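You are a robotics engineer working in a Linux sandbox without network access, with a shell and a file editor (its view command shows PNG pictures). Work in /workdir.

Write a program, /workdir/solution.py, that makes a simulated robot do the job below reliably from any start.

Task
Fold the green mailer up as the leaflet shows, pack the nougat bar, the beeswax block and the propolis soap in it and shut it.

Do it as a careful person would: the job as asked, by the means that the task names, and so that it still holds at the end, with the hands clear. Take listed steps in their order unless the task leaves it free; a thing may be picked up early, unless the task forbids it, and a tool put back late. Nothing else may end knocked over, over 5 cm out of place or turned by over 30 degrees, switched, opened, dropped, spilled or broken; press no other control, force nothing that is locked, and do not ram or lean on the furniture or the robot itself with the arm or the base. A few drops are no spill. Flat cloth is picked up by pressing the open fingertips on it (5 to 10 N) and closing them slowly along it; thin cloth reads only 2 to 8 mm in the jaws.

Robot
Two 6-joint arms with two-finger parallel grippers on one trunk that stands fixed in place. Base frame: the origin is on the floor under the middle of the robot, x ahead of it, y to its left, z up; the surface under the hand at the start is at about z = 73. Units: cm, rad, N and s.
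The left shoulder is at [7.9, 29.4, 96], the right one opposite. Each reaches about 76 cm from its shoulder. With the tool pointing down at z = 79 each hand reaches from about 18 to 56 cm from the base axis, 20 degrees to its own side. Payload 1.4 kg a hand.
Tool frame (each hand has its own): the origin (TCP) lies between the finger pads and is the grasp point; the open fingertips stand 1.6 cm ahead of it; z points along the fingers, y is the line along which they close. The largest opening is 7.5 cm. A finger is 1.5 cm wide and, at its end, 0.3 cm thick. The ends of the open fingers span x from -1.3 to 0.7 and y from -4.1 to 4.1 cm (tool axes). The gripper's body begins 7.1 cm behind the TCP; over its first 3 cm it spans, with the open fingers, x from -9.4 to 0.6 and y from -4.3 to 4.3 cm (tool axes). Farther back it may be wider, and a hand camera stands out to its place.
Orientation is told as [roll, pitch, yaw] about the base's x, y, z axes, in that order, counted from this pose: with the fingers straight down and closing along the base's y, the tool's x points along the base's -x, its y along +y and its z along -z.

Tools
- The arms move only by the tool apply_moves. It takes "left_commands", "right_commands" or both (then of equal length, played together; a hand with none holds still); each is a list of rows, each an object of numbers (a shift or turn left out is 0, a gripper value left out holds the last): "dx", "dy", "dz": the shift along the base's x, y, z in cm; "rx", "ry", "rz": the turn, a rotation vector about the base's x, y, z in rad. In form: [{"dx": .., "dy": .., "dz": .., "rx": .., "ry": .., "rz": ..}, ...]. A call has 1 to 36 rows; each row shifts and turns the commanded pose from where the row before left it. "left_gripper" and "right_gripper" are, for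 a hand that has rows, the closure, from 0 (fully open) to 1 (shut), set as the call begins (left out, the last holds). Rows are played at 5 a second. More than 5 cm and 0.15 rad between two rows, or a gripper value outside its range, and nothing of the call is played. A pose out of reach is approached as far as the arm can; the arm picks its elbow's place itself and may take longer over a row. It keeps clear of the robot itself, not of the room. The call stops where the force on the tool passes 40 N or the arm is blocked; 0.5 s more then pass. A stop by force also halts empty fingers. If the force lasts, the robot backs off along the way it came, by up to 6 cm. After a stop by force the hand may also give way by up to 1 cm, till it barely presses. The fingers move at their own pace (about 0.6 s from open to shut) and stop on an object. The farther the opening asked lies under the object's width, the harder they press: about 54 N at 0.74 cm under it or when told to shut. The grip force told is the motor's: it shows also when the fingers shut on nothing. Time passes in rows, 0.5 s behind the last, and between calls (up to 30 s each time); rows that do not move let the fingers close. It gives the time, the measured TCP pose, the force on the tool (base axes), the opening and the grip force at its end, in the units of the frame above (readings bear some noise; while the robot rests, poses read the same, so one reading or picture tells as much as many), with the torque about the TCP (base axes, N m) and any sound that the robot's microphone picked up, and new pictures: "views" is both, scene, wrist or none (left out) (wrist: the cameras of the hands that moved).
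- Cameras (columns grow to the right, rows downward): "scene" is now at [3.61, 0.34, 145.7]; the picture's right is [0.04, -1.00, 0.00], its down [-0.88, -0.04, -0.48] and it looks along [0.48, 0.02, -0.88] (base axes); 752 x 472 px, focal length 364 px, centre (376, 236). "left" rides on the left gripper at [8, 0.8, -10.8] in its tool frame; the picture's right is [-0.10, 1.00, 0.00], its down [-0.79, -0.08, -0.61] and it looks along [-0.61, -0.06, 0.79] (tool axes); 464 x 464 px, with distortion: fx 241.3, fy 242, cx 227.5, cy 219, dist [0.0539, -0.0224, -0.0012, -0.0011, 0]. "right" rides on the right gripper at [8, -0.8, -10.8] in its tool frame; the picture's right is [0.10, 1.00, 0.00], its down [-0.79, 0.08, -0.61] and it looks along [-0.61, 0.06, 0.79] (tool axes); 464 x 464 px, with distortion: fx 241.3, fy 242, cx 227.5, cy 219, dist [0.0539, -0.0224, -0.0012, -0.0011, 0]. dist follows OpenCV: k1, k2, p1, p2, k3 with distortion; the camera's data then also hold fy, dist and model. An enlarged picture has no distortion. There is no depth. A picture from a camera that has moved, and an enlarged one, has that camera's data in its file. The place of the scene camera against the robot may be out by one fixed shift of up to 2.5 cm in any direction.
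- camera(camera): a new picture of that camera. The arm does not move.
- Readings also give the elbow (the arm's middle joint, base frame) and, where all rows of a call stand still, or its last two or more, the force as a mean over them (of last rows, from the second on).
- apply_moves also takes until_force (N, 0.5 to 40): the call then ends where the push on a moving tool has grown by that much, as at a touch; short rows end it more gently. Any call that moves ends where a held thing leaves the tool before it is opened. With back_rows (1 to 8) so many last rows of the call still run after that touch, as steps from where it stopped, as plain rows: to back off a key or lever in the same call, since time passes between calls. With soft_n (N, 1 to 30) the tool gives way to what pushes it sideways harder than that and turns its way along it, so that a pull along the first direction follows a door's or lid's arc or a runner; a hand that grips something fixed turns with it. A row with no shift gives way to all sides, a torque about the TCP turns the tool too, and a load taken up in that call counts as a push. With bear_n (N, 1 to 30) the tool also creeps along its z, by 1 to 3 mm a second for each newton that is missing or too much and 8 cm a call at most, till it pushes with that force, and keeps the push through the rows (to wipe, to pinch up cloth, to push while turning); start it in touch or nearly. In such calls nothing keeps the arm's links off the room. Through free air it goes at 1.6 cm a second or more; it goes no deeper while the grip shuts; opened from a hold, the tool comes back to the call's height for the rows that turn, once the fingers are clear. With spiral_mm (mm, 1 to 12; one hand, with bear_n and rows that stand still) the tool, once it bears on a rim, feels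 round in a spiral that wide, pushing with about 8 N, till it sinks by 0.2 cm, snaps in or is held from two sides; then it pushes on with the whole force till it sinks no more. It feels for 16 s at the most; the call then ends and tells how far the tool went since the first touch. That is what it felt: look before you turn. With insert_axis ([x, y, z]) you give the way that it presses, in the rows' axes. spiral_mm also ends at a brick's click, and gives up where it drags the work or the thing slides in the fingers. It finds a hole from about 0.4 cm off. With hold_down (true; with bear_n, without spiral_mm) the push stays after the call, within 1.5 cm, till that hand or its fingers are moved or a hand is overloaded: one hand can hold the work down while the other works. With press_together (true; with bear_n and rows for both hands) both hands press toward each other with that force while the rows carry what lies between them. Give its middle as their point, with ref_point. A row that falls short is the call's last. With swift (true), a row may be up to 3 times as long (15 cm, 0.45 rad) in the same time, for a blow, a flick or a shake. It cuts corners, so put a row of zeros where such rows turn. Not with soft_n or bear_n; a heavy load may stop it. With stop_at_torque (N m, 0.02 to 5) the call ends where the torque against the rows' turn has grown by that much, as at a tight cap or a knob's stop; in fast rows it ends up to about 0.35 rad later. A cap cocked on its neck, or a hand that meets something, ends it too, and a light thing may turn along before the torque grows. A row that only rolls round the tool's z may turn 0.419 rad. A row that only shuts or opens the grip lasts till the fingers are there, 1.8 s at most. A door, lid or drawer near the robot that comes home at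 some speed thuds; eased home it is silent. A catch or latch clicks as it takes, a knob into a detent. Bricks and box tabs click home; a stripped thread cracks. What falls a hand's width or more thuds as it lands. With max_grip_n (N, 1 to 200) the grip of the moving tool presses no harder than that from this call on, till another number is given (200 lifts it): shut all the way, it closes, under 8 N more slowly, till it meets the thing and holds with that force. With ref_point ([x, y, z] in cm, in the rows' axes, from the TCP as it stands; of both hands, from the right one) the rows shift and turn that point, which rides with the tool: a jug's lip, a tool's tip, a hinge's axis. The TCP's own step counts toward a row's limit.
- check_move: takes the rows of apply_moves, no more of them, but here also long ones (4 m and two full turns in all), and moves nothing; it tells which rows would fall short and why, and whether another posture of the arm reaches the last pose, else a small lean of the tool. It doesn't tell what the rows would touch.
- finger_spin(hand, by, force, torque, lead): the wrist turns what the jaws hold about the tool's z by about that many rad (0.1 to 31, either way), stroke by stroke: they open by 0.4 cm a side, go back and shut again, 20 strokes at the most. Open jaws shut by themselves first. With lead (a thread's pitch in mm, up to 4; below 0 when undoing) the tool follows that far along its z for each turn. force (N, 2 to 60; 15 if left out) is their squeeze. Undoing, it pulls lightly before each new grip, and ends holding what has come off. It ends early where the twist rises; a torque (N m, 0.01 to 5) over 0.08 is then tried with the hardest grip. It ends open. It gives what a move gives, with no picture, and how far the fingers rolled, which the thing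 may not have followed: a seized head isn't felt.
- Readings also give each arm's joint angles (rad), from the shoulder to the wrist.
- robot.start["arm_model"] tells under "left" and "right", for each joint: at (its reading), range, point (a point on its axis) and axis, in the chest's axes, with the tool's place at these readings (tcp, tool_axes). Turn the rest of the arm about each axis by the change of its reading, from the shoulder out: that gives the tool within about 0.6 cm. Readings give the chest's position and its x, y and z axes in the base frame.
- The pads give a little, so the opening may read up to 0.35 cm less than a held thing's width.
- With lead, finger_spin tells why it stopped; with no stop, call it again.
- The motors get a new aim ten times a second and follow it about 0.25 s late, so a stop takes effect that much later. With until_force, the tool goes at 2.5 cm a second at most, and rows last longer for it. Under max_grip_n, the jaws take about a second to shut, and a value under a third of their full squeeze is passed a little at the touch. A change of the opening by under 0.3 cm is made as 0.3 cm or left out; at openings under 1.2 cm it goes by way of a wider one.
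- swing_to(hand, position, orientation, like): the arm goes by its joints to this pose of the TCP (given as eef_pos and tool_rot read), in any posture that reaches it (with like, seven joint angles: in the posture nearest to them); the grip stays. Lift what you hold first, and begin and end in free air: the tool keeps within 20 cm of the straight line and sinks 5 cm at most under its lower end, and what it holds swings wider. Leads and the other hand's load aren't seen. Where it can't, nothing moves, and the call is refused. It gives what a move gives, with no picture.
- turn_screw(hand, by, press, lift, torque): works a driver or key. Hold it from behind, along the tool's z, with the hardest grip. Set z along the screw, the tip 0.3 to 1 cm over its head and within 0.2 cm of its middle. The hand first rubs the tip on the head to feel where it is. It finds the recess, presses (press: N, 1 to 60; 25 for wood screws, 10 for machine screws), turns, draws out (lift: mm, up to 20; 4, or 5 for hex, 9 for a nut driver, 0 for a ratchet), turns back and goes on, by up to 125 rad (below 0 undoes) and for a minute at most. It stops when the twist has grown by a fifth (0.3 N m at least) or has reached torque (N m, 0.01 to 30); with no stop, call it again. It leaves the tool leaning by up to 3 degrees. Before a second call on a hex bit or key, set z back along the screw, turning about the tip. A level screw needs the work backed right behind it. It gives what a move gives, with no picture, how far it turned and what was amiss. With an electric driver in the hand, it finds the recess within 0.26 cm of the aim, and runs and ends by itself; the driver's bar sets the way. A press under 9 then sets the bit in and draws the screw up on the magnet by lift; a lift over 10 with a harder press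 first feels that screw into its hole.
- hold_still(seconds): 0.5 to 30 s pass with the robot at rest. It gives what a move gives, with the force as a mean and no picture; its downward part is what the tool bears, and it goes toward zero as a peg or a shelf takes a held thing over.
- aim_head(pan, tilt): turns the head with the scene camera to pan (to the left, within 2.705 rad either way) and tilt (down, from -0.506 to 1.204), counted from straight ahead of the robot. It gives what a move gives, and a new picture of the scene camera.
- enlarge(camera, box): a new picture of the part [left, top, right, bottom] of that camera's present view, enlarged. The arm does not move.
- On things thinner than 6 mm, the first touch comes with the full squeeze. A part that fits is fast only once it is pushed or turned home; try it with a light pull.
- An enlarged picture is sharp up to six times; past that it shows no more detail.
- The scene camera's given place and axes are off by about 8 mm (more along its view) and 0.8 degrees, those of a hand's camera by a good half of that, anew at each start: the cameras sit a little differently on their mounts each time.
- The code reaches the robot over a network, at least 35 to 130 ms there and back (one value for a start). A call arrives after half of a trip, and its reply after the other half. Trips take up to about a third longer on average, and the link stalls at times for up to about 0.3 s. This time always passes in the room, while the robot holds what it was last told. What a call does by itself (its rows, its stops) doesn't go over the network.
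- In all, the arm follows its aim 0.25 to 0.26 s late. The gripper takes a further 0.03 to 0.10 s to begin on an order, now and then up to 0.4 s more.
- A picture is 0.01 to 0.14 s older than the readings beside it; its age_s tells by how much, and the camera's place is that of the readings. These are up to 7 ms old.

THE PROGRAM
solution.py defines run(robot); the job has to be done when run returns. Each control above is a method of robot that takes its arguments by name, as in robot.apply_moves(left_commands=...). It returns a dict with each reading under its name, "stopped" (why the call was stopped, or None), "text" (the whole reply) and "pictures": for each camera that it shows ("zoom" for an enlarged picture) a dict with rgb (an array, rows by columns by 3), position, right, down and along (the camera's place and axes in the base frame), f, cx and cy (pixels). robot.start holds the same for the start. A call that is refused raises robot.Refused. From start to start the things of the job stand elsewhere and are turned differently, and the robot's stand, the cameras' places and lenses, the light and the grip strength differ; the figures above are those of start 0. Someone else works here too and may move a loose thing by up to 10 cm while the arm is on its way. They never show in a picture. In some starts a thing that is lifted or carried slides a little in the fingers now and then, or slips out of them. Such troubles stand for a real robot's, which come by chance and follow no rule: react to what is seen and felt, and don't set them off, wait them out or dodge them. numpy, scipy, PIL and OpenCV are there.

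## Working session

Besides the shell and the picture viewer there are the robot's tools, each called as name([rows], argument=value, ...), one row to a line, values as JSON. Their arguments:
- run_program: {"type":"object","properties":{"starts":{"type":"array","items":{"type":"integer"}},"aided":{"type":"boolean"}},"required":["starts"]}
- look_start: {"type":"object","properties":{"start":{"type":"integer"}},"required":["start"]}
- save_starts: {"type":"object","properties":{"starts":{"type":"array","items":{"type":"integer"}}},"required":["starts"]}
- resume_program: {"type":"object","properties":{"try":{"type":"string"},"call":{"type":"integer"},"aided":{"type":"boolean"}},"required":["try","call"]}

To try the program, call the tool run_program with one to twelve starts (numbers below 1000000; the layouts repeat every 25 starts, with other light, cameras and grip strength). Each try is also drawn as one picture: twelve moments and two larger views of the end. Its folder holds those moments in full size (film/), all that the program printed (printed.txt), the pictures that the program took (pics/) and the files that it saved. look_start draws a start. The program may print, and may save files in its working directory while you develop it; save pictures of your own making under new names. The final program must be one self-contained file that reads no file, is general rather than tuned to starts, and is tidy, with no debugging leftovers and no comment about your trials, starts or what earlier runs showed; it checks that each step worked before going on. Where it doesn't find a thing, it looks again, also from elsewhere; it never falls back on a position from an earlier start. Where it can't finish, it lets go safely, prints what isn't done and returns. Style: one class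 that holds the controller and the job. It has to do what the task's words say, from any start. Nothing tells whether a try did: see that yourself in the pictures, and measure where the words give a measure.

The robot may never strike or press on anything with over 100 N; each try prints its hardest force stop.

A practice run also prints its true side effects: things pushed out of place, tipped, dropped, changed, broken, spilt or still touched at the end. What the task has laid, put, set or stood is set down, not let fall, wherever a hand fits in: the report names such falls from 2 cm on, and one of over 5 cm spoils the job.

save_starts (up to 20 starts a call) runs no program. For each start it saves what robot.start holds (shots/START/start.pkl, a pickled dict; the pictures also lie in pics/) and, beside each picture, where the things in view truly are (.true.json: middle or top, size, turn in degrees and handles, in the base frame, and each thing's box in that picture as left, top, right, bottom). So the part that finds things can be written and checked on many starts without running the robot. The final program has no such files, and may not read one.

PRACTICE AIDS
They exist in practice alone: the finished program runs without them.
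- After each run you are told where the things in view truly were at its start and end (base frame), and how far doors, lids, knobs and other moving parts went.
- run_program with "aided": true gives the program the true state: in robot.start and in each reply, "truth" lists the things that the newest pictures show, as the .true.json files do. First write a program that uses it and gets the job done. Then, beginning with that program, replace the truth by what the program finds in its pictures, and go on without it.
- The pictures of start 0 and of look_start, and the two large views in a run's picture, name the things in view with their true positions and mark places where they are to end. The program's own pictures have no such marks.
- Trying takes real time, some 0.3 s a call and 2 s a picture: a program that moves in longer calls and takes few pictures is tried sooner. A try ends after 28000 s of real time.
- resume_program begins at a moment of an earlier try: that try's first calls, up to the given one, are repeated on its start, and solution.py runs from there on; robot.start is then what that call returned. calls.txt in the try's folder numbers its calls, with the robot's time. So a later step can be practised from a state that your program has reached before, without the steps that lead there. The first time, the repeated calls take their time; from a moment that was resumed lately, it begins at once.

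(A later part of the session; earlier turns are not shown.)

run_program(starts=[2002,2004,2006,2009,2010,2011,2012])

```text
start 2002: the program ran to its end; ended at 803 s after 518 calls; force stops 0; side effects: none; picture: runs/168_start2002/film.png
truly, at the start (base frame, cm): green mailer middle [43.4, -0.5, 73.1], turned -132.0 degrees; nougat bar middle [49.7, 27.1, 73.8], turned -130.0 degrees; green mailer inside top [43.7, -0.8, 73.3], turned -132.0 degrees; beeswax block middle [37.2, 15.2, 73.8], turned -52.0 degrees; propolis soap middle [36.7, -27.3, 73.9], turned -41.0 degrees; green mailer left front ear middle [44.9, 11.5, 73.1], turned to -0.0 degrees (shut 90.0, open 0.0); green mailer right inner wall middle [32.7, -12.6, 73.1], turned to 0.0 degrees (shut 90.0, open 0.0); green mailer right wall top middle [34.4, -10.6, 73.1], turned to -0.0 degrees (shut 90.0, open 0.0); green mailer front wall middle [38.2, 4.1, 73.1], turned to 0.0 degrees (shut 90.0, open 0.0); green mailer right outer wall middle [36.3, -8.6, 73.1], turned to -0.0 degrees (shut 90.0, open 0.0); green mailer right front ear middle [31.7, -3.4, 73.1], turned to -0.0 degrees (shut 90.0, open 0.0); green mailer right back ear middle [41.9, -12.6, 73.1], turned to 0.0 degrees (shut 90.0, open 0.0); green mailer left outer wall middle [50.6, 7.5, 73.1], turned to -0.0 degrees (shut 90.0, open 0.0); green mailer left wall top middle [52.4, 9.5, 73.1], turned to -0.0 degrees (shut 90.0, open 0.0); green mailer left inner wall middle [54.2, 11.5, 73.1], turned to 0.0 degrees (shut 90.0, open 0.0); green mailer right lid wing middle [47.9, -16.5, 73.1], turned to 0.0 degrees (shut 90.0, open 0.0)
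truly, at the end (base frame, cm): green mailer middle [40.2, 0.1, 73.1], turned -87.0 degrees; green mailer left wall top middle [39.8, 8.1, 77.9], turned to 94.8 degrees (shut 90.0, open 0.0); green mailer right wall top middle [40.5, -7.9, 77.9], turned to 92.7 degrees (shut 90.0, open 0.0); green mailer left outer wall middle [39.8, 8.5, 75.6], turned to 89.4 degrees (shut 90.0, open 0.0); green mailer right outer wall middle [40.6, -8.2, 75.6], turned to 89.4 degrees (shut 90.0, open 0.0); green mailer left front ear middle [37.1, 8.0, 75.4], turned to 89.3 degrees (shut 90.0, open 0.0); green mailer right front ear middle [37.8, -8.0, 75.4], turned to 89.3 degrees (shut 90.0, open 0.0); green mailer left inner wall middle [39.8, 7.7, 75.6], turned to 84.3 degrees (shut 90.0, open 0.0); green mailer left lid wing middle [39.9, 7.3, 76.1], turned to 88.6 degrees (shut 90.0, open 0.0); green mailer right inner wall middle [40.5, -7.5, 75.6], turned to 86.5 degrees (shut 90.0, open 0.0); green mailer right lid wing middle [40.6, -7.1, 76.0], turned to 88.6 degrees (shut 90.0, open 0.0); green mailer lid middle [40.2, 0.1, 77.7], turned to 91.5 degrees (shut 90.0, open 0.0); green mailer tuck flap middle [35.8, -0.1, 75.5], turned to 87.9 degrees (shut 90.0, open 0.0); green mailer front wall middle [35.5, -0.1, 75.5], turned to 89.4 degrees (shut 90.0, open 0.0); green mailer back wall middle [44.8, 0.3, 75.6], turned to 91.2 degrees (shut 90.0, open 0.0); leaflet middle [80.4, -14.6, 86.3], turned -94.0 degrees
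truly, parts that move: green mailer left front ear turns from 90 (shut) to 0 (open) degrees: -0 at the start, -12.3 to 138.5 on the way, 89.3 at the end; green mailer right inner wall turns from 90 (shut) to 0 (open) degrees: 0 at the start, 0 to 111.4 on the way, 86.5 at the end; green mailer right wall top turns from 90 (shut) to 0 (open) degrees: -0 at the start, -0 to 94.4 on the way, 92.7 at the end; green mailer front wall turns from 90 (shut) to 0 (open) degrees: 0 at the start, 0 to 141.3 on the way, 89.4 at the end; green mailer right outer wall turns from 90 (shut) to 0 (open) degrees: -0 at the start, -0 to 92.7 on the way, 89.4 at the end; green mailer right front ear turns from 90 (shut) to 0 (open) degrees: -0 at the start, -12.3 to 141.5 on the way, 89.3 at the end; green mailer right back ear turns from 90 (shut) to 0 (open) degrees: 0 at the start, -5.4 to 140.3 on the way, 89.3 at the end; green mailer left outer wall turns from 90 (shut) to 0 (open) degrees: -0 at the start, -0 to 90.6 on the way, 89.4 at the end
trying again: the mailer has moved

start 2004: the program ran to its end; ended at 784 s after 503 calls; force stops 0; side effects: none; picture: runs/168_start2004/film.png
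truly, at the start (base frame, cm): green mailer middle [45.9, -2.7, 73.1], turned 117.0 degrees; nougat bar middle [44.2, 19.8, 73.8], turned -15.0 degrees; green mailer inside top [45.5, -2.9, 73.3], turned 117.0 degrees; beeswax block middle [31.6, 18.8, 73.8], turned -82.0 degrees; propolis soap middle [59.1, -31.2, 73.9], turned -105.0 degrees; green mailer left lid wing middle [37.4, -17.0, 73.1], turned to 0.0 degrees (shut 90.0, open 0.0); green mailer lid middle [33.4, -9.0, 73.1], turned to -0.0 degrees (shut 90.0, open 0.0); green mailer left back ear middle [44.2, -14.7, 73.1], turned to 0.0 degrees (shut 90.0, open 0.0); green mailer back wall middle [39.5, -5.9, 73.1], turned to -0.0 degrees (shut 90.0, open 0.0); green mailer tuck flap middle [27.6, -11.9, 73.1], turned to -0.0 degrees (shut 90.0, open 0.0); green mailer left outer wall middle [50.7, -12.3, 73.1], turned to -0.0 degrees (shut 90.0, open 0.0); green mailer right lid wing middle [29.4, -1.1, 73.1], turned to 0.0 degrees (shut 90.0, open 0.0); green mailer left wall top middle [51.9, -14.8, 73.1], turned to -0.0 degrees (shut 90.0, open 0.0); green mailer right back ear middle [35.2, 3.1, 73.1], turned to 0.0 degrees (shut 90.0, open 0.0); green mailer left inner wall middle [53.1, -17.1, 73.1], turned to -0.0 degrees (shut 90.0, open 0.0); green mailer left front ear middle [56.5, -8.5, 73.1], turned to -0.0 degrees (shut 90.0, open 0.0)
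truly, at the end (base frame, cm): green mailer middle [38.6, -1.5, 73.1], turned -97.0 degrees; green mailer right wall top middle [37.7, -9.5, 77.9], turned to 92.8 degrees (shut 90.0, open 0.0); green mailer right outer wall middle [37.6, -9.8, 75.6], turned to 89.4 degrees (shut 90.0, open 0.0); green mailer right inner wall middle [37.7, -9.1, 75.6], turned to 86.4 degrees (shut 90.0, open 0.0); green mailer right front ear middle [35.0, -9.2, 75.4], turned to 89.3 degrees (shut 90.0, open 0.0); green mailer right lid wing middle [37.8, -8.7, 76.1], turned to 88.6 degrees (shut 90.0, open 0.0); green mailer left wall top middle [39.5, 6.4, 77.9], turned to 94.1 degrees (shut 90.0, open 0.0); green mailer left front ear middle [36.8, 6.7, 75.4], turned to 89.3 degrees (shut 90.0, open 0.0); green mailer left outer wall middle [39.5, 6.8, 75.6], turned to 89.4 degrees (shut 90.0, open 0.0); green mailer left inner wall middle [39.5, 6.1, 75.6], turned to 85.0 degrees (shut 90.0, open 0.0); green mailer left lid wing middle [39.5, 5.7, 76.1], turned to 88.6 degrees (shut 90.0, open 0.0); green mailer lid middle [38.6, -1.5, 77.8], turned to 90.9 degrees (shut 90.0, open 0.0); green mailer back wall middle [43.1, -2.1, 75.6], turned to 91.2 degrees (shut 90.0, open 0.0); green mailer tuck flap middle [34.2, -1.0, 75.6], turned to 88.5 degrees (shut 90.0, open 0.0); green mailer front wall middle [33.9, -1.0, 75.5], turned to 89.3 degrees (shut 90.0, open 0.0)
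truly, parts that move: green mailer left lid wing turns from 90 (shut) to 0 (open) degrees: 0 at the start, -1.2 to 133.9 on the way, 88.6 at the end; green mailer lid turns from 90 (shut) to 0 (open) degrees: -0 at the start, -42 to 90.9 on the way, 90.9 at the end; green mailer left back ear turns from 90 (shut) to 0 (open) degrees: 0 at the start, -8.3 to 132.4 on the way, 89.3 at the end; green mailer back wall turns from 90 (shut) to 0 (open) degrees: -0 at the start, -0 to 139.3 on the way, 91.2 at the end; green mailer tuck flap turns from 90 (shut) to 0 (open) degrees: -0 at the start, -17.2 to 131 on the way, 88.5 at the end; green mailer left outer wall turns from 90 (shut) to 0 (open) degrees: -0 at the start, -0 to 90.6 on the way, 89.4 at the end; green mailer right lid wing turns from 90 (shut) to 0 (open) degrees: 0 at the start, -1.9 to 139.3 on the way, 88.6 at the end; green mailer left wall top turns from 90 (shut) to 0 (open) degrees: -0 at the start, -0 to 99.4 on the way, 94.1 at the end
trying again: the nougat bar is not squarely in the jaws

start 2006: the program ran to its end; ended at 707 s after 465 calls; force stops 0; side effects: none; picture: runs/168_start2006/film.png
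truly, at the start (base frame, cm): green mailer middle [30.5, -4.7, 73.1], turned 51.0 degrees; nougat bar middle [28.1, 25.8, 73.8], turned 100.0 degrees; green mailer inside top [30.2, -4.5, 73.3], turned 51.0 degrees; beeswax block middle [52.2, 7.9, 73.8], turned -28.0 degrees; propolis soap middle [43.9, -29.2, 73.9], turned -72.0 degrees; green mailer left front ear middle [29.5, -16.8, 73.1], turned to -0.0 degrees (shut 90.0, open 0.0); green mailer front wall middle [35.9, -9.2, 73.1], turned to 0.0 degrees (shut 90.0, open 0.0); green mailer left outer wall middle [23.7, -13.1, 73.1], turned to -0.0 degrees (shut 90.0, open 0.0); green mailer left wall top middle [22.0, -15.2, 73.1], turned to 0.0 degrees (shut 90.0, open 0.0); green mailer left inner wall middle [20.3, -17.2, 73.1], turned to 0.0 degrees (shut 90.0, open 0.0); green mailer right front ear middle [42.2, -1.4, 73.1], turned to -0.0 degrees (shut 90.0, open 0.0); green mailer left back ear middle [18.9, -8.1, 73.1], turned to 0.0 degrees (shut 90.0, open 0.0); green mailer right lid wing middle [25.3, 11.0, 73.1], turned to 0.0 degrees (shut 90.0, open 0.0); green mailer right back ear middle [31.5, 7.3, 73.1], turned to 0.0 degrees (shut 90.0, open 0.0); green mailer back wall middle [25.0, -0.3, 73.1], turned to -0.0 degrees (shut 90.0, open 0.0); green mailer right outer wall middle [37.3, 3.6, 73.1], turned to -0.0 degrees (shut 90.0, open 0.0)
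truly, at the end (base frame, cm): green mailer middle [39.0, -0.1, 73.1], turned -94.0 degrees; green mailer right wall top middle [38.5, -8.1, 77.9], turned to 94.1 degrees (shut 90.0, open 0.0); green mailer left wall top middle [39.5, 7.9, 77.9], turned to 94.8 degrees (shut 90.0, open 0.0); green mailer right outer wall middle [38.5, -8.5, 75.6], turned to 89.4 degrees (shut 90.0, open 0.0); green mailer left outer wall middle [39.6, 8.2, 75.6], turned to 89.4 degrees (shut 90.0, open 0.0); green mailer left front ear middle [36.9, 8.1, 75.4], turned to 89.4 degrees (shut 90.0, open 0.0); green mailer right front ear middle [35.8, -7.9, 75.4], turned to 89.3 degrees (shut 90.0, open 0.0); green mailer right inner wall middle [38.5, -7.7, 75.6], turned to 85.0 degrees (shut 90.0, open 0.0); green mailer left inner wall middle [39.5, 7.5, 75.6], turned to 84.3 degrees (shut 90.0, open 0.0); green mailer right lid wing middle [38.6, -7.4, 76.1], turned to 88.6 degrees (shut 90.0, open 0.0); green mailer left lid wing middle [39.6, 7.1, 76.1], turned to 88.6 degrees (shut 90.0, open 0.0); green mailer lid middle [39.1, -0.1, 77.7], turned to 91.5 degrees (shut 90.0, open 0.0); green mailer front wall middle [34.4, 0.2, 75.5], turned to 89.4 degrees (shut 90.0, open 0.0); green mailer tuck flap middle [34.7, 0.1, 75.5], turned to 87.9 degrees (shut 90.0, open 0.0); green mailer back wall middle [43.6, -0.4, 75.6], turned to 91.1 degrees (shut 90.0, open 0.0); leaflet middle [69.1, -19.0, 86.3], turned -88.0 degrees
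truly, parts that move: green mailer left front ear turns from 90 (shut) to 0 (open) degrees: -0 at the start, -9.8 to 144.8 on the way, 89.4 at the end; green mailer front wall turns from 90 (shut) to 0 (open) degrees: 0 at the start, 0 to 140 on the way, 89.4 at the end; green mailer left outer wall turns from 90 (shut) to 0 (open) degrees: -0 at the start, -0 to 90.6 on the way, 89.4 at the end; green mailer left wall top turns from 90 (shut) to 0 (open) degrees: 0 at the start, 0 to 99.5 on the way, 94.8 at the end; green mailer left inner wall turns from 90 (shut) to 0 (open) degrees: 0 at the start, 0 to 111.6 on the way, 84.3 at the end; green mailer right front ear turns from 90 (shut) to 0 (open) degrees: -0 at the start, -9.8 to 145.5 on the way, 89.3 at the end; green mailer left back ear turns from 90 (shut) to 0 (open) degrees: 0 at the start, -9.7 to 133.5 on the way, 89.3 at the end; green mailer right lid wing turns from 90 (shut) to 0 (open) degrees: 0 at the start, -2.1 to 139.7 on the way, 88.6 at the end

start 2009: the program ran to its end; ended at 712 s after 465 calls; force stops 0; side effects: none; picture: runs/168_start2009/film.png
truly, at the start (base frame, cm): green mailer middle [51.2, 11.7, 73.1], turned 64.0 degrees; nougat bar middle [48.0, 30.2, 73.8], turned -8.0 degrees; green mailer inside top [50.8, 11.8, 73.3], turned 64.0 degrees; beeswax block middle [48.7, 41.6, 73.8], turned -50.0 degrees; propolis soap middle [40.2, -19.7, 73.9], turned -135.0 degrees; green mailer left lid wing middle [34.7, 9.7, 73.1], turned to 0.0 degrees (shut 90.0, open 0.0); green mailer left inner wall middle [44.2, -2.9, 73.1], turned to 0.0 degrees (shut 90.0, open 0.0); green mailer left back ear middle [40.7, 5.7, 73.1], turned to 0.0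 degrees (shut 90.0, open 0.0); green mailer left wall top middle [45.4, -0.5, 73.1], turned to -0.0 degrees (shut 90.0, open 0.0); green mailer left outer wall middle [46.5, 2.0, 73.1], turned to -0.0 degrees (shut 90.0, open 0.0); green mailer lid middle [38.6, 17.7, 73.1], turned to -0.0 degrees (shut 90.0, open 0.0); green mailer tuck flap middle [32.7, 20.5, 73.1], turned to -0.0 degrees (shut 90.0, open 0.0); green mailer left front ear middle [53.1, -0.3, 73.1], turned to -0.0 degrees (shut 90.0, open 0.0); green mailer back wall middle [44.8, 14.7, 73.1], turned to -0.0 degrees (shut 90.0, open 0.0); green mailer front wall middle [57.5, 8.6, 73.1], turned to 0.0 degrees (shut 90.0, open 0.0); green mailer right lid wing middle [42.4, 25.7, 73.1], turned to 0.0 degrees (shut 90.0, open 0.0)
truly, at the end (base frame, cm): green mailer middle [38.2, -0.1, 73.1], turned -89.0 degrees; green mailer inside top [38.6, -0.1, 73.3], turned -89.0 degrees; green mailer right wall top middle [38.3, -8.2, 77.9], turned to 93.0 degrees (shut 90.0, open 0.0); green mailer right outer wall middle [38.3, -8.5, 75.6], turned to 89.4 degrees (shut 90.0, open 0.0); green mailer left wall top middle [38.1, 7.9, 77.9], turned to 93.7 degrees (shut 90.0, open 0.0); green mailer right front ear middle [35.6, -8.2, 75.4], turned to 89.3 degrees (shut 90.0, open 0.0); green mailer right inner wall middle [38.3, -7.8, 75.6], turned to 86.2 degrees (shut 90.0, open 0.0); green mailer right lid wing middle [38.4, -7.4, 76.0], turned to 88.6 degrees (shut 90.0, open 0.0); green mailer left outer wall middle [38.1, 8.2, 75.6], turned to 89.4 degrees (shut 90.0, open 0.0); green mailer left front ear middle [35.4, 7.8, 75.4], turned to 89.3 degrees (shut 90.0, open 0.0); green mailer left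 inner wall middle [38.1, 7.5, 75.6], turned to 85.5 degrees (shut 90.0, open 0.0); green mailer left lid wing middle [38.2, 7.1, 76.1], turned to 88.6 degrees (shut 90.0, open 0.0); green mailer lid middle [38.3, -0.1, 77.7], turned to 91.5 degrees (shut 90.0, open 0.0); green mailer tuck flap middle [33.8, -0.2, 75.5], turned to 88.0 degrees (shut 90.0, open 0.0); green mailer front wall middle [33.5, -0.2, 75.5], turned to 89.4 degrees (shut 90.0, open 0.0); green mailer back wall middle [42.8, -0.1, 75.6], turned to 91.1 degrees (shut 90.0, open 0.0)
truly, parts that move: green mailer left lid wing turns from 90 (shut) to 0 (open) degrees: 0 at the start, -2.6 to 139 on the way, 88.6 at the end; green mailer left inner wall turns from 90 (shut) to 0 (open) degrees: 0 at the start, 0 to 111.6 on the way, 85.5 at the end; green mailer left back ear turns from 90 (shut) to 0 (open) degrees: 0 at the start, -10.5 to 135.7 on the way, 89.3 at the end; green mailer left wall top turns from 90 (shut) to 0 (open) degrees: -0 at the start, -0.6 to 99.6 on the way, 93.7 at the end; green mailer left outer wall turns from 90 (shut) to 0 (open) degrees: -0 at the start, -2.2 to 90.6 on the way, 89.4 at the end; green mailer lid turns from 90 (shut) to 0 (open) degrees: -0 at the start, -40 to 91.5 on the way, 91.5 at the end; green mailer tuck flap turns from 90 (shut) to 0 (open) degrees: -0 at the start, -16.7 to 127.6 on the way, 88 at the end; green mailer left front ear turns from 90 (shut) to 0 (open) degrees: -0 at the start, -11.7 to 145.2 on the way, 89.3 at the end

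start 2010: the program ran to its end; ended at 738 s after 472 calls; force stops 0; side effects: none; picture: runs/168_start2010/film.png
truly, at the start (base frame, cm): green mailer middle [41.4, -1.3, 73.1], turned -98.0 degrees; nougat bar middle [40.6, 29.1, 73.8], turned -138.0 degrees; green mailer inside top [41.8, -1.3, 73.3], turned -98.0 degrees; beeswax block middle [58.7, 29.0, 73.8], turned -22.0 degrees; propolis soap middle [34.1, -27.5, 73.9], turned 160.0 degrees; green mailer right front ear middle [33.2, -10.2, 73.1], turned to -0.0 degrees (shut 90.0, open 0.0); green mailer front wall middle [34.4, -0.3, 73.1], turned to 0.0 degrees (shut 90.0, open 0.0); green mailer right outer wall middle [39.9, -11.9, 73.1], turned to -0.0 degrees (shut 90.0, open 0.0); green mailer right wall top middle [39.5, -14.6, 73.1], turned to -0.0 degrees (shut 90.0, open 0.0); green mailer right inner wall middle [39.2, -17.2, 73.1], turned to 0.0 degrees (shut 90.0, open 0.0); green mailer left front ear middle [35.9, 9.6, 73.1], turned to -0.0 degrees (shut 90.0, open 0.0); green mailer right back ear middle [46.9, -12.1, 73.1], turned to 0.0 degrees (shut 90.0, open 0.0); green mailer back wall middle [48.4, -2.2, 73.1], turned to -0.0 degrees (shut 90.0, open 0.0); green mailer left outer wall middle [42.9, 9.4, 73.1], turned to -0.0 degrees (shut 90.0, open 0.0); green mailer left wall top middle [43.2, 12.1, 73.1], turned to -0.0 degrees (shut 90.0, open 0.0); green mailer right lid wing middle [54.0, -12.0, 73.1], turned to 0.0 degrees (shut 90.0, open 0.0)
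truly, at the end (base frame, cm): green mailer middle [38.6, 0.9, 73.1], turned -86.0 degrees; green mailer left wall top middle [38.1, 8.9, 77.9], turned to 94.1 degrees (shut 90.0, open 0.0); green mailer left outer wall middle [38.1, 9.3, 75.6], turned to 89.4 degrees (shut 90.0, open 0.0); green mailer right wall top middle [39.1, -7.1, 77.9], turned to 93.4 degrees (shut 90.0, open 0.0); green mailer left front ear middle [35.4, 8.8, 75.4], turned to 89.3 degrees (shut 90.0, open 0.0); green mailer left inner wall middle [38.1, 8.6, 75.6], turned to 85.0 degrees (shut 90.0, open 0.0); green mailer left lid wing middle [38.2, 8.2, 76.1], turned to 88.6 degrees (shut 90.0, open 0.0); green mailer right outer wall middle [39.2, -7.4, 75.6], turned to 89.4 degrees (shut 90.0, open 0.0); green mailer right front ear middle [36.4, -7.2, 75.4], turned to 89.3 degrees (shut 90.0, open 0.0); green mailer right inner wall middle [39.1, -6.7, 75.6], turned to 85.8 degrees (shut 90.0, open 0.0); green mailer right lid wing middle [39.2, -6.3, 76.0], turned to 88.6 degrees (shut 90.0, open 0.0); green mailer lid middle [38.7, 0.9, 77.7], turned to 91.5 degrees (shut 90.0, open 0.0); green mailer tuck flap middle [34.2, 0.6, 75.5], turned to 88.0 degrees (shut 90.0, open 0.0); green mailer front wall middle [33.9, 0.6, 75.5], turned to 89.3 degrees (shut 90.0, open 0.0); green mailer back wall middle [43.2, 1.2, 75.6], turned to 91.2 degrees (shut 90.0, open 0.0)
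truly, parts that move: green mailer right front ear turns from 90 (shut) to 0 (open) degrees: -0 at the start, -10.5 to 148.2 on the way, 89.3 at the end; green mailer front wall turns from 90 (shut) to 0 (open) degrees: 0 at the start, 0 to 140.7 on the way, 89.3 at the end; green mailer right outer wall turns from 90 (shut) to 0 (open) degrees: -0 at the start, -0 to 92.7 on the way, 89.4 at the end; green mailer right wall top turns from 90 (shut) to 0 (open) degrees: -0 at the start, -0 to 94.6 on the way, 93.4 at the end; green mailer right inner wall turns from 90 (shut) to 0 (open) degrees: 0 at the start, 0 to 109.9 on the way, 85.8 at the end; green mailer left front ear turns from 90 (shut) to 0 (open) degrees: -0 at the start, -10.5 to 137.6 on the way, 89.3 at the end; green mailer right back ear turns from 90 (shut) to 0 (open) degrees: 0 at the start, -7.4 to 136.9 on the way, 89.7 at the end; green mailer back wall turns from 90 (shut) to 0 (open) degrees: -0 at the start, -0 to 138.9 on the way, 91.2 at the end

start 2011: the program ran to its end; ended at 744 s after 479 calls; force stops 0; side effects: none; picture: runs/168_start2011/film.png
truly, at the start (base frame, cm): green mailer middle [34.9, -1.8, 73.1], turned -116.0 degrees; nougat bar middle [31.6, 40.8, 73.8], turned -143.0 degrees; green mailer inside top [35.3, -2.0, 73.3], turned -116.0 degrees; beeswax block middle [23.9, 26.4, 73.8], turned -142.0 degrees; propolis soap middle [37.1, -26.1, 73.9], turned -17.0 degrees; green mailer left inner wall middle [42.0, 12.7, 73.1], turned to 0.0 degrees (shut 90.0, open 0.0); green mailer left front ear middle [33.1, 10.2, 73.1], turned to -0.0 degrees (shut 90.0, open 0.0); green mailer left wall top middle [40.8, 10.3, 73.1],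 turned to -0.0 degrees (shut 90.0, open 0.0); green mailer right front ear middle [24.3, -7.7, 73.1], turned to -0.0 degrees (shut 90.0, open 0.0); green mailer right outer wall middle [30.2, -11.4, 73.1], turned to -0.0 degrees (shut 90.0, open 0.0); green mailer front wall middle [28.6, 1.3, 73.1], turned to 0.0 degrees (shut 90.0, open 0.0); green mailer left outer wall middle [39.6, 7.9, 73.1], turned to -0.0 degrees (shut 90.0, open 0.0); green mailer right wall top middle [28.9, -13.9, 73.1], turned to -0.0 degrees (shut 90.0, open 0.0); green mailer right inner wall middle [27.8, -16.3, 73.1], turned to 0.0 degrees (shut 90.0, open 0.0); green mailer right back ear middle [36.7, -13.8, 73.1], turned to 0.0 degrees (shut 90.0, open 0.0); green mailer back wall middle [41.2, -4.9, 73.1], turned to -0.0 degrees (shut 90.0, open 0.0)
truly, at the end (base frame, cm): green mailer middle [39.9, 0.3, 73.1], turned -85.0 degrees; green mailer left wall top middle [39.2, 8.3, 77.9], turned to 93.6 degrees (shut 90.0, open 0.0); green mailer right wall top middle [40.7, -7.7, 77.9], turned to 93.3 degrees (shut 90.0, open 0.0); green mailer left outer wall middle [39.2, 8.6, 75.6], turned to 89.4 degrees (shut 90.0, open 0.0); green mailer right front ear middle [38.0, -7.9, 75.4], turned to 89.3 degrees (shut 90.0, open 0.0); green mailer left front ear middle [36.5, 8.0, 75.4], turned to 89.3 degrees (shut 90.0, open 0.0); green mailer right outer wall middle [40.7, -8.0, 75.6], turned to 89.4 degrees (shut 90.0, open 0.0); green mailer left inner wall middle [39.3, 7.9, 75.6], turned to 85.5 degrees (shut 90.0, open 0.0); green mailer left lid wing middle [39.4, 7.5, 76.1], turned to 88.6 degrees (shut 90.0, open 0.0); green mailer right inner wall middle [40.6, -7.3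, 75.6], turned to 85.8 degrees (shut 90.0, open 0.0); green mailer right lid wing middle [40.7, -6.9, 76.0], turned to 88.6 degrees (shut 90.0, open 0.0); green mailer lid middle [40.0, 0.3, 77.7], turned to 91.5 degrees (shut 90.0, open 0.0); green mailer front wall middle [35.3, -0.1, 75.5], turned to 89.4 degrees (shut 90.0, open 0.0); green mailer tuck flap middle [35.6, -0.1, 75.5], turned to 87.9 degrees (shut 90.0, open 0.0); green mailer back wall middle [44.5, 0.7, 75.6], turned to 91.2 degrees (shut 90.0, open 0.0); leaflet middle [73.9, 10.0, 86.3], turned -94.0 degrees
truly, parts that move: green mailer left inner wall turns from 90 (shut) to 0 (open) degrees: 0 at the start, 0 to 111.1 on the way, 85.5 at the end; green mailer left front ear turns from 90 (shut) to 0 (open) degrees: -0 at the start, -13.6 to 142.7 on the way, 89.3 at the end; green mailer left wall top turns from 90 (shut) to 0 (open) degrees: -0 at the start, -0 to 99.4 on the way, 93.6 at the end; green mailer right front ear turns from 90 (shut) to 0 (open) degrees: -0 at the start, -13.6 to 134.5 on the way, 89.3 at the end; green mailer right outer wall turns from 90 (shut) to 0 (open) degrees: -0 at the start, -0 to 91.7 on the way, 89.4 at the end; green mailer front wall turns from 90 (shut) to 0 (open) degrees: 0 at the start, 0 to 141.7 on the way, 89.4 at the end; green mailer left outer wall turns from 90 (shut) to 0 (open) degrees: -0 at the start, -0 to 90.6 on the way, 89.4 at the end; green mailer right wall top turns from 90 (shut) to 0 (open) degrees: -0 at the start, -0 to 94.9 on the way, 93.3 at the end

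start 2012: the program ran to its end; ended at 732 s after 484 calls; force stops 0; side effects: none; picture: runs/168_start2012/film.png
truly, at the start (base frame, cm): green mailer middle [37.1, -4.5, 73.1], turned -70.0 degrees; nougat bar middle [45.1, 19.5, 73.8], turned -27.0 degrees; green mailer inside top [37.5, -4.4, 73.3], turned -70.0 degrees; beeswax block middle [32.7, 28.7, 73.8], turned -93.0 degrees; propolis soap middle [51.4, -26.0, 73.9], turned -44.0 degrees; green mailer left inner wall middle [31.6, 10.7, 73.1], turned to 0.0 degrees (shut 90.0, open 0.0); green mailer left wall top middle [32.5, 8.2, 73.1], turned to -0.0 degrees (shut 90.0, open 0.0); green mailer front wall middle [30.5, -6.9, 73.1], turned to 0.0 degrees (shut 90.0, open 0.0); green mailer left outer wall middle [33.4, 5.6, 73.1], turned to -0.0 degrees (shut 90.0, open 0.0); green mailer left front ear middle [27.2, 2.5, 73.1], turned to -0.0 degrees (shut 90.0, open 0.0); green mailer left back ear middle [40.2, 7.2, 73.1], turned to 0.0 degrees (shut 90.0, open 0.0); green mailer right front ear middle [34.0, -16.2, 73.1], turned to -0.0 degrees (shut 90.0, open 0.0); green mailer right outer wall middle [40.8, -14.6, 73.1], turned to -0.0 degrees (shut 90.0, open 0.0); green mailer left lid wing middle [47.2, 8.6, 73.1], turned to 0.0 degrees (shut 90.0, open 0.0); green mailer right wall top middle [41.7, -17.2, 73.1], turned to -0.0 degrees (shut 90.0, open 0.0); green mailer back wall middle [43.7, -2.1, 73.1], turned to -0.0 degrees (shut 90.0, open 0.0)
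truly, at the end (base frame, cm): green mailer middle [41.1, 0.3, 73.1], turned -88.0 degrees; green mailer right wall top middle [41.4, -7.7, 77.9], turned to 93.5 degrees (shut 90.0, open 0.0); green mailer left wall top middle [40.8, 8.3, 77.9], turned to 94.1 degrees (shut 90.0, open 0.0); green mailer right outer wall middle [41.4, -8.0, 75.6], turned to 89.4 degrees (shut 90.0, open 0.0); green mailer left outer wall middle [40.8, 8.7, 75.6], turned to 89.4 degrees (shut 90.0, open 0.0); green mailer right front ear middle [38.7, -7.8, 75.4], turned to 89.3 degrees (shut 90.0, open 0.0); green mailer left front ear middle [38.1, 8.2, 75.4], turned to 89.3 degrees (shut 90.0, open 0.0); green mailer right inner wall middle [41.4, -7.3, 75.6], turned to 85.6 degrees (shut 90.0, open 0.0); green mailer left inner wall middle [40.8, 8.0, 75.6], turned to 85.0 degrees (shut 90.0, open 0.0); green mailer right lid wing middle [41.5, -6.9, 76.0], turned to 88.6 degrees (shut 90.0, open 0.0); green mailer left lid wing middle [40.9, 7.6, 76.1], turned to 88.6 degrees (shut 90.0, open 0.0); green mailer lid middle [41.2, 0.3, 77.7], turned to 91.5 degrees (shut 90.0, open 0.0); green mailer tuck flap middle [36.7, 0.1, 75.5], turned to 88.0 degrees (shut 90.0, open 0.0); green mailer front wall middle [36.4, 0.2, 75.5], turned to 89.3 degrees (shut 90.0, open 0.0); green mailer back wall middle [45.7, 0.5, 75.6], turned to 91.2 degrees (shut 90.0, open 0.0); leaflet middle [70.8, 5.1, 86.3], turned -73.0 degrees
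truly, parts that move: green mailer left inner wall turns from 90 (shut) to 0 (open) degrees: 0 at the start, 0 to 109.6 on the way, 85 at the end; green mailer left wall top turns from 90 (shut) to 0 (open) degrees: -0 at the start, -0 to 99.5 on the way, 94.1 at the end; green mailer front wall turns from 90 (shut) to 0 (open) degrees: 0 at the start, 0 to 141.1 on the way, 89.3 at the end; green mailer left outer wall turns from 90 (shut) to 0 (open) degrees: -0 at the start, -0 to 90.6 on the way, 89.4 at the end; green mailer left front ear turns from 90 (shut) to 0 (open) degrees: -0 at the start, -12.1 to 146.7 on the way, 89.3 at the end; green mailer left back ear turns from 90 (shut) to 0 (open) degrees: 0 at the start, -7.4 to 143.4 on the way, 89.4 at the end; green mailer right front ear turns from 90 (shut) to 0 (open) degrees: -0 at the start, -12.1 to 142.9 on the way, 89.3 at the end; green mailer right outer wall turns from 90 (shut) to 0 (open) degrees: -0 at the start, -0 to 92.5 on the way, 89.4 at the end
```

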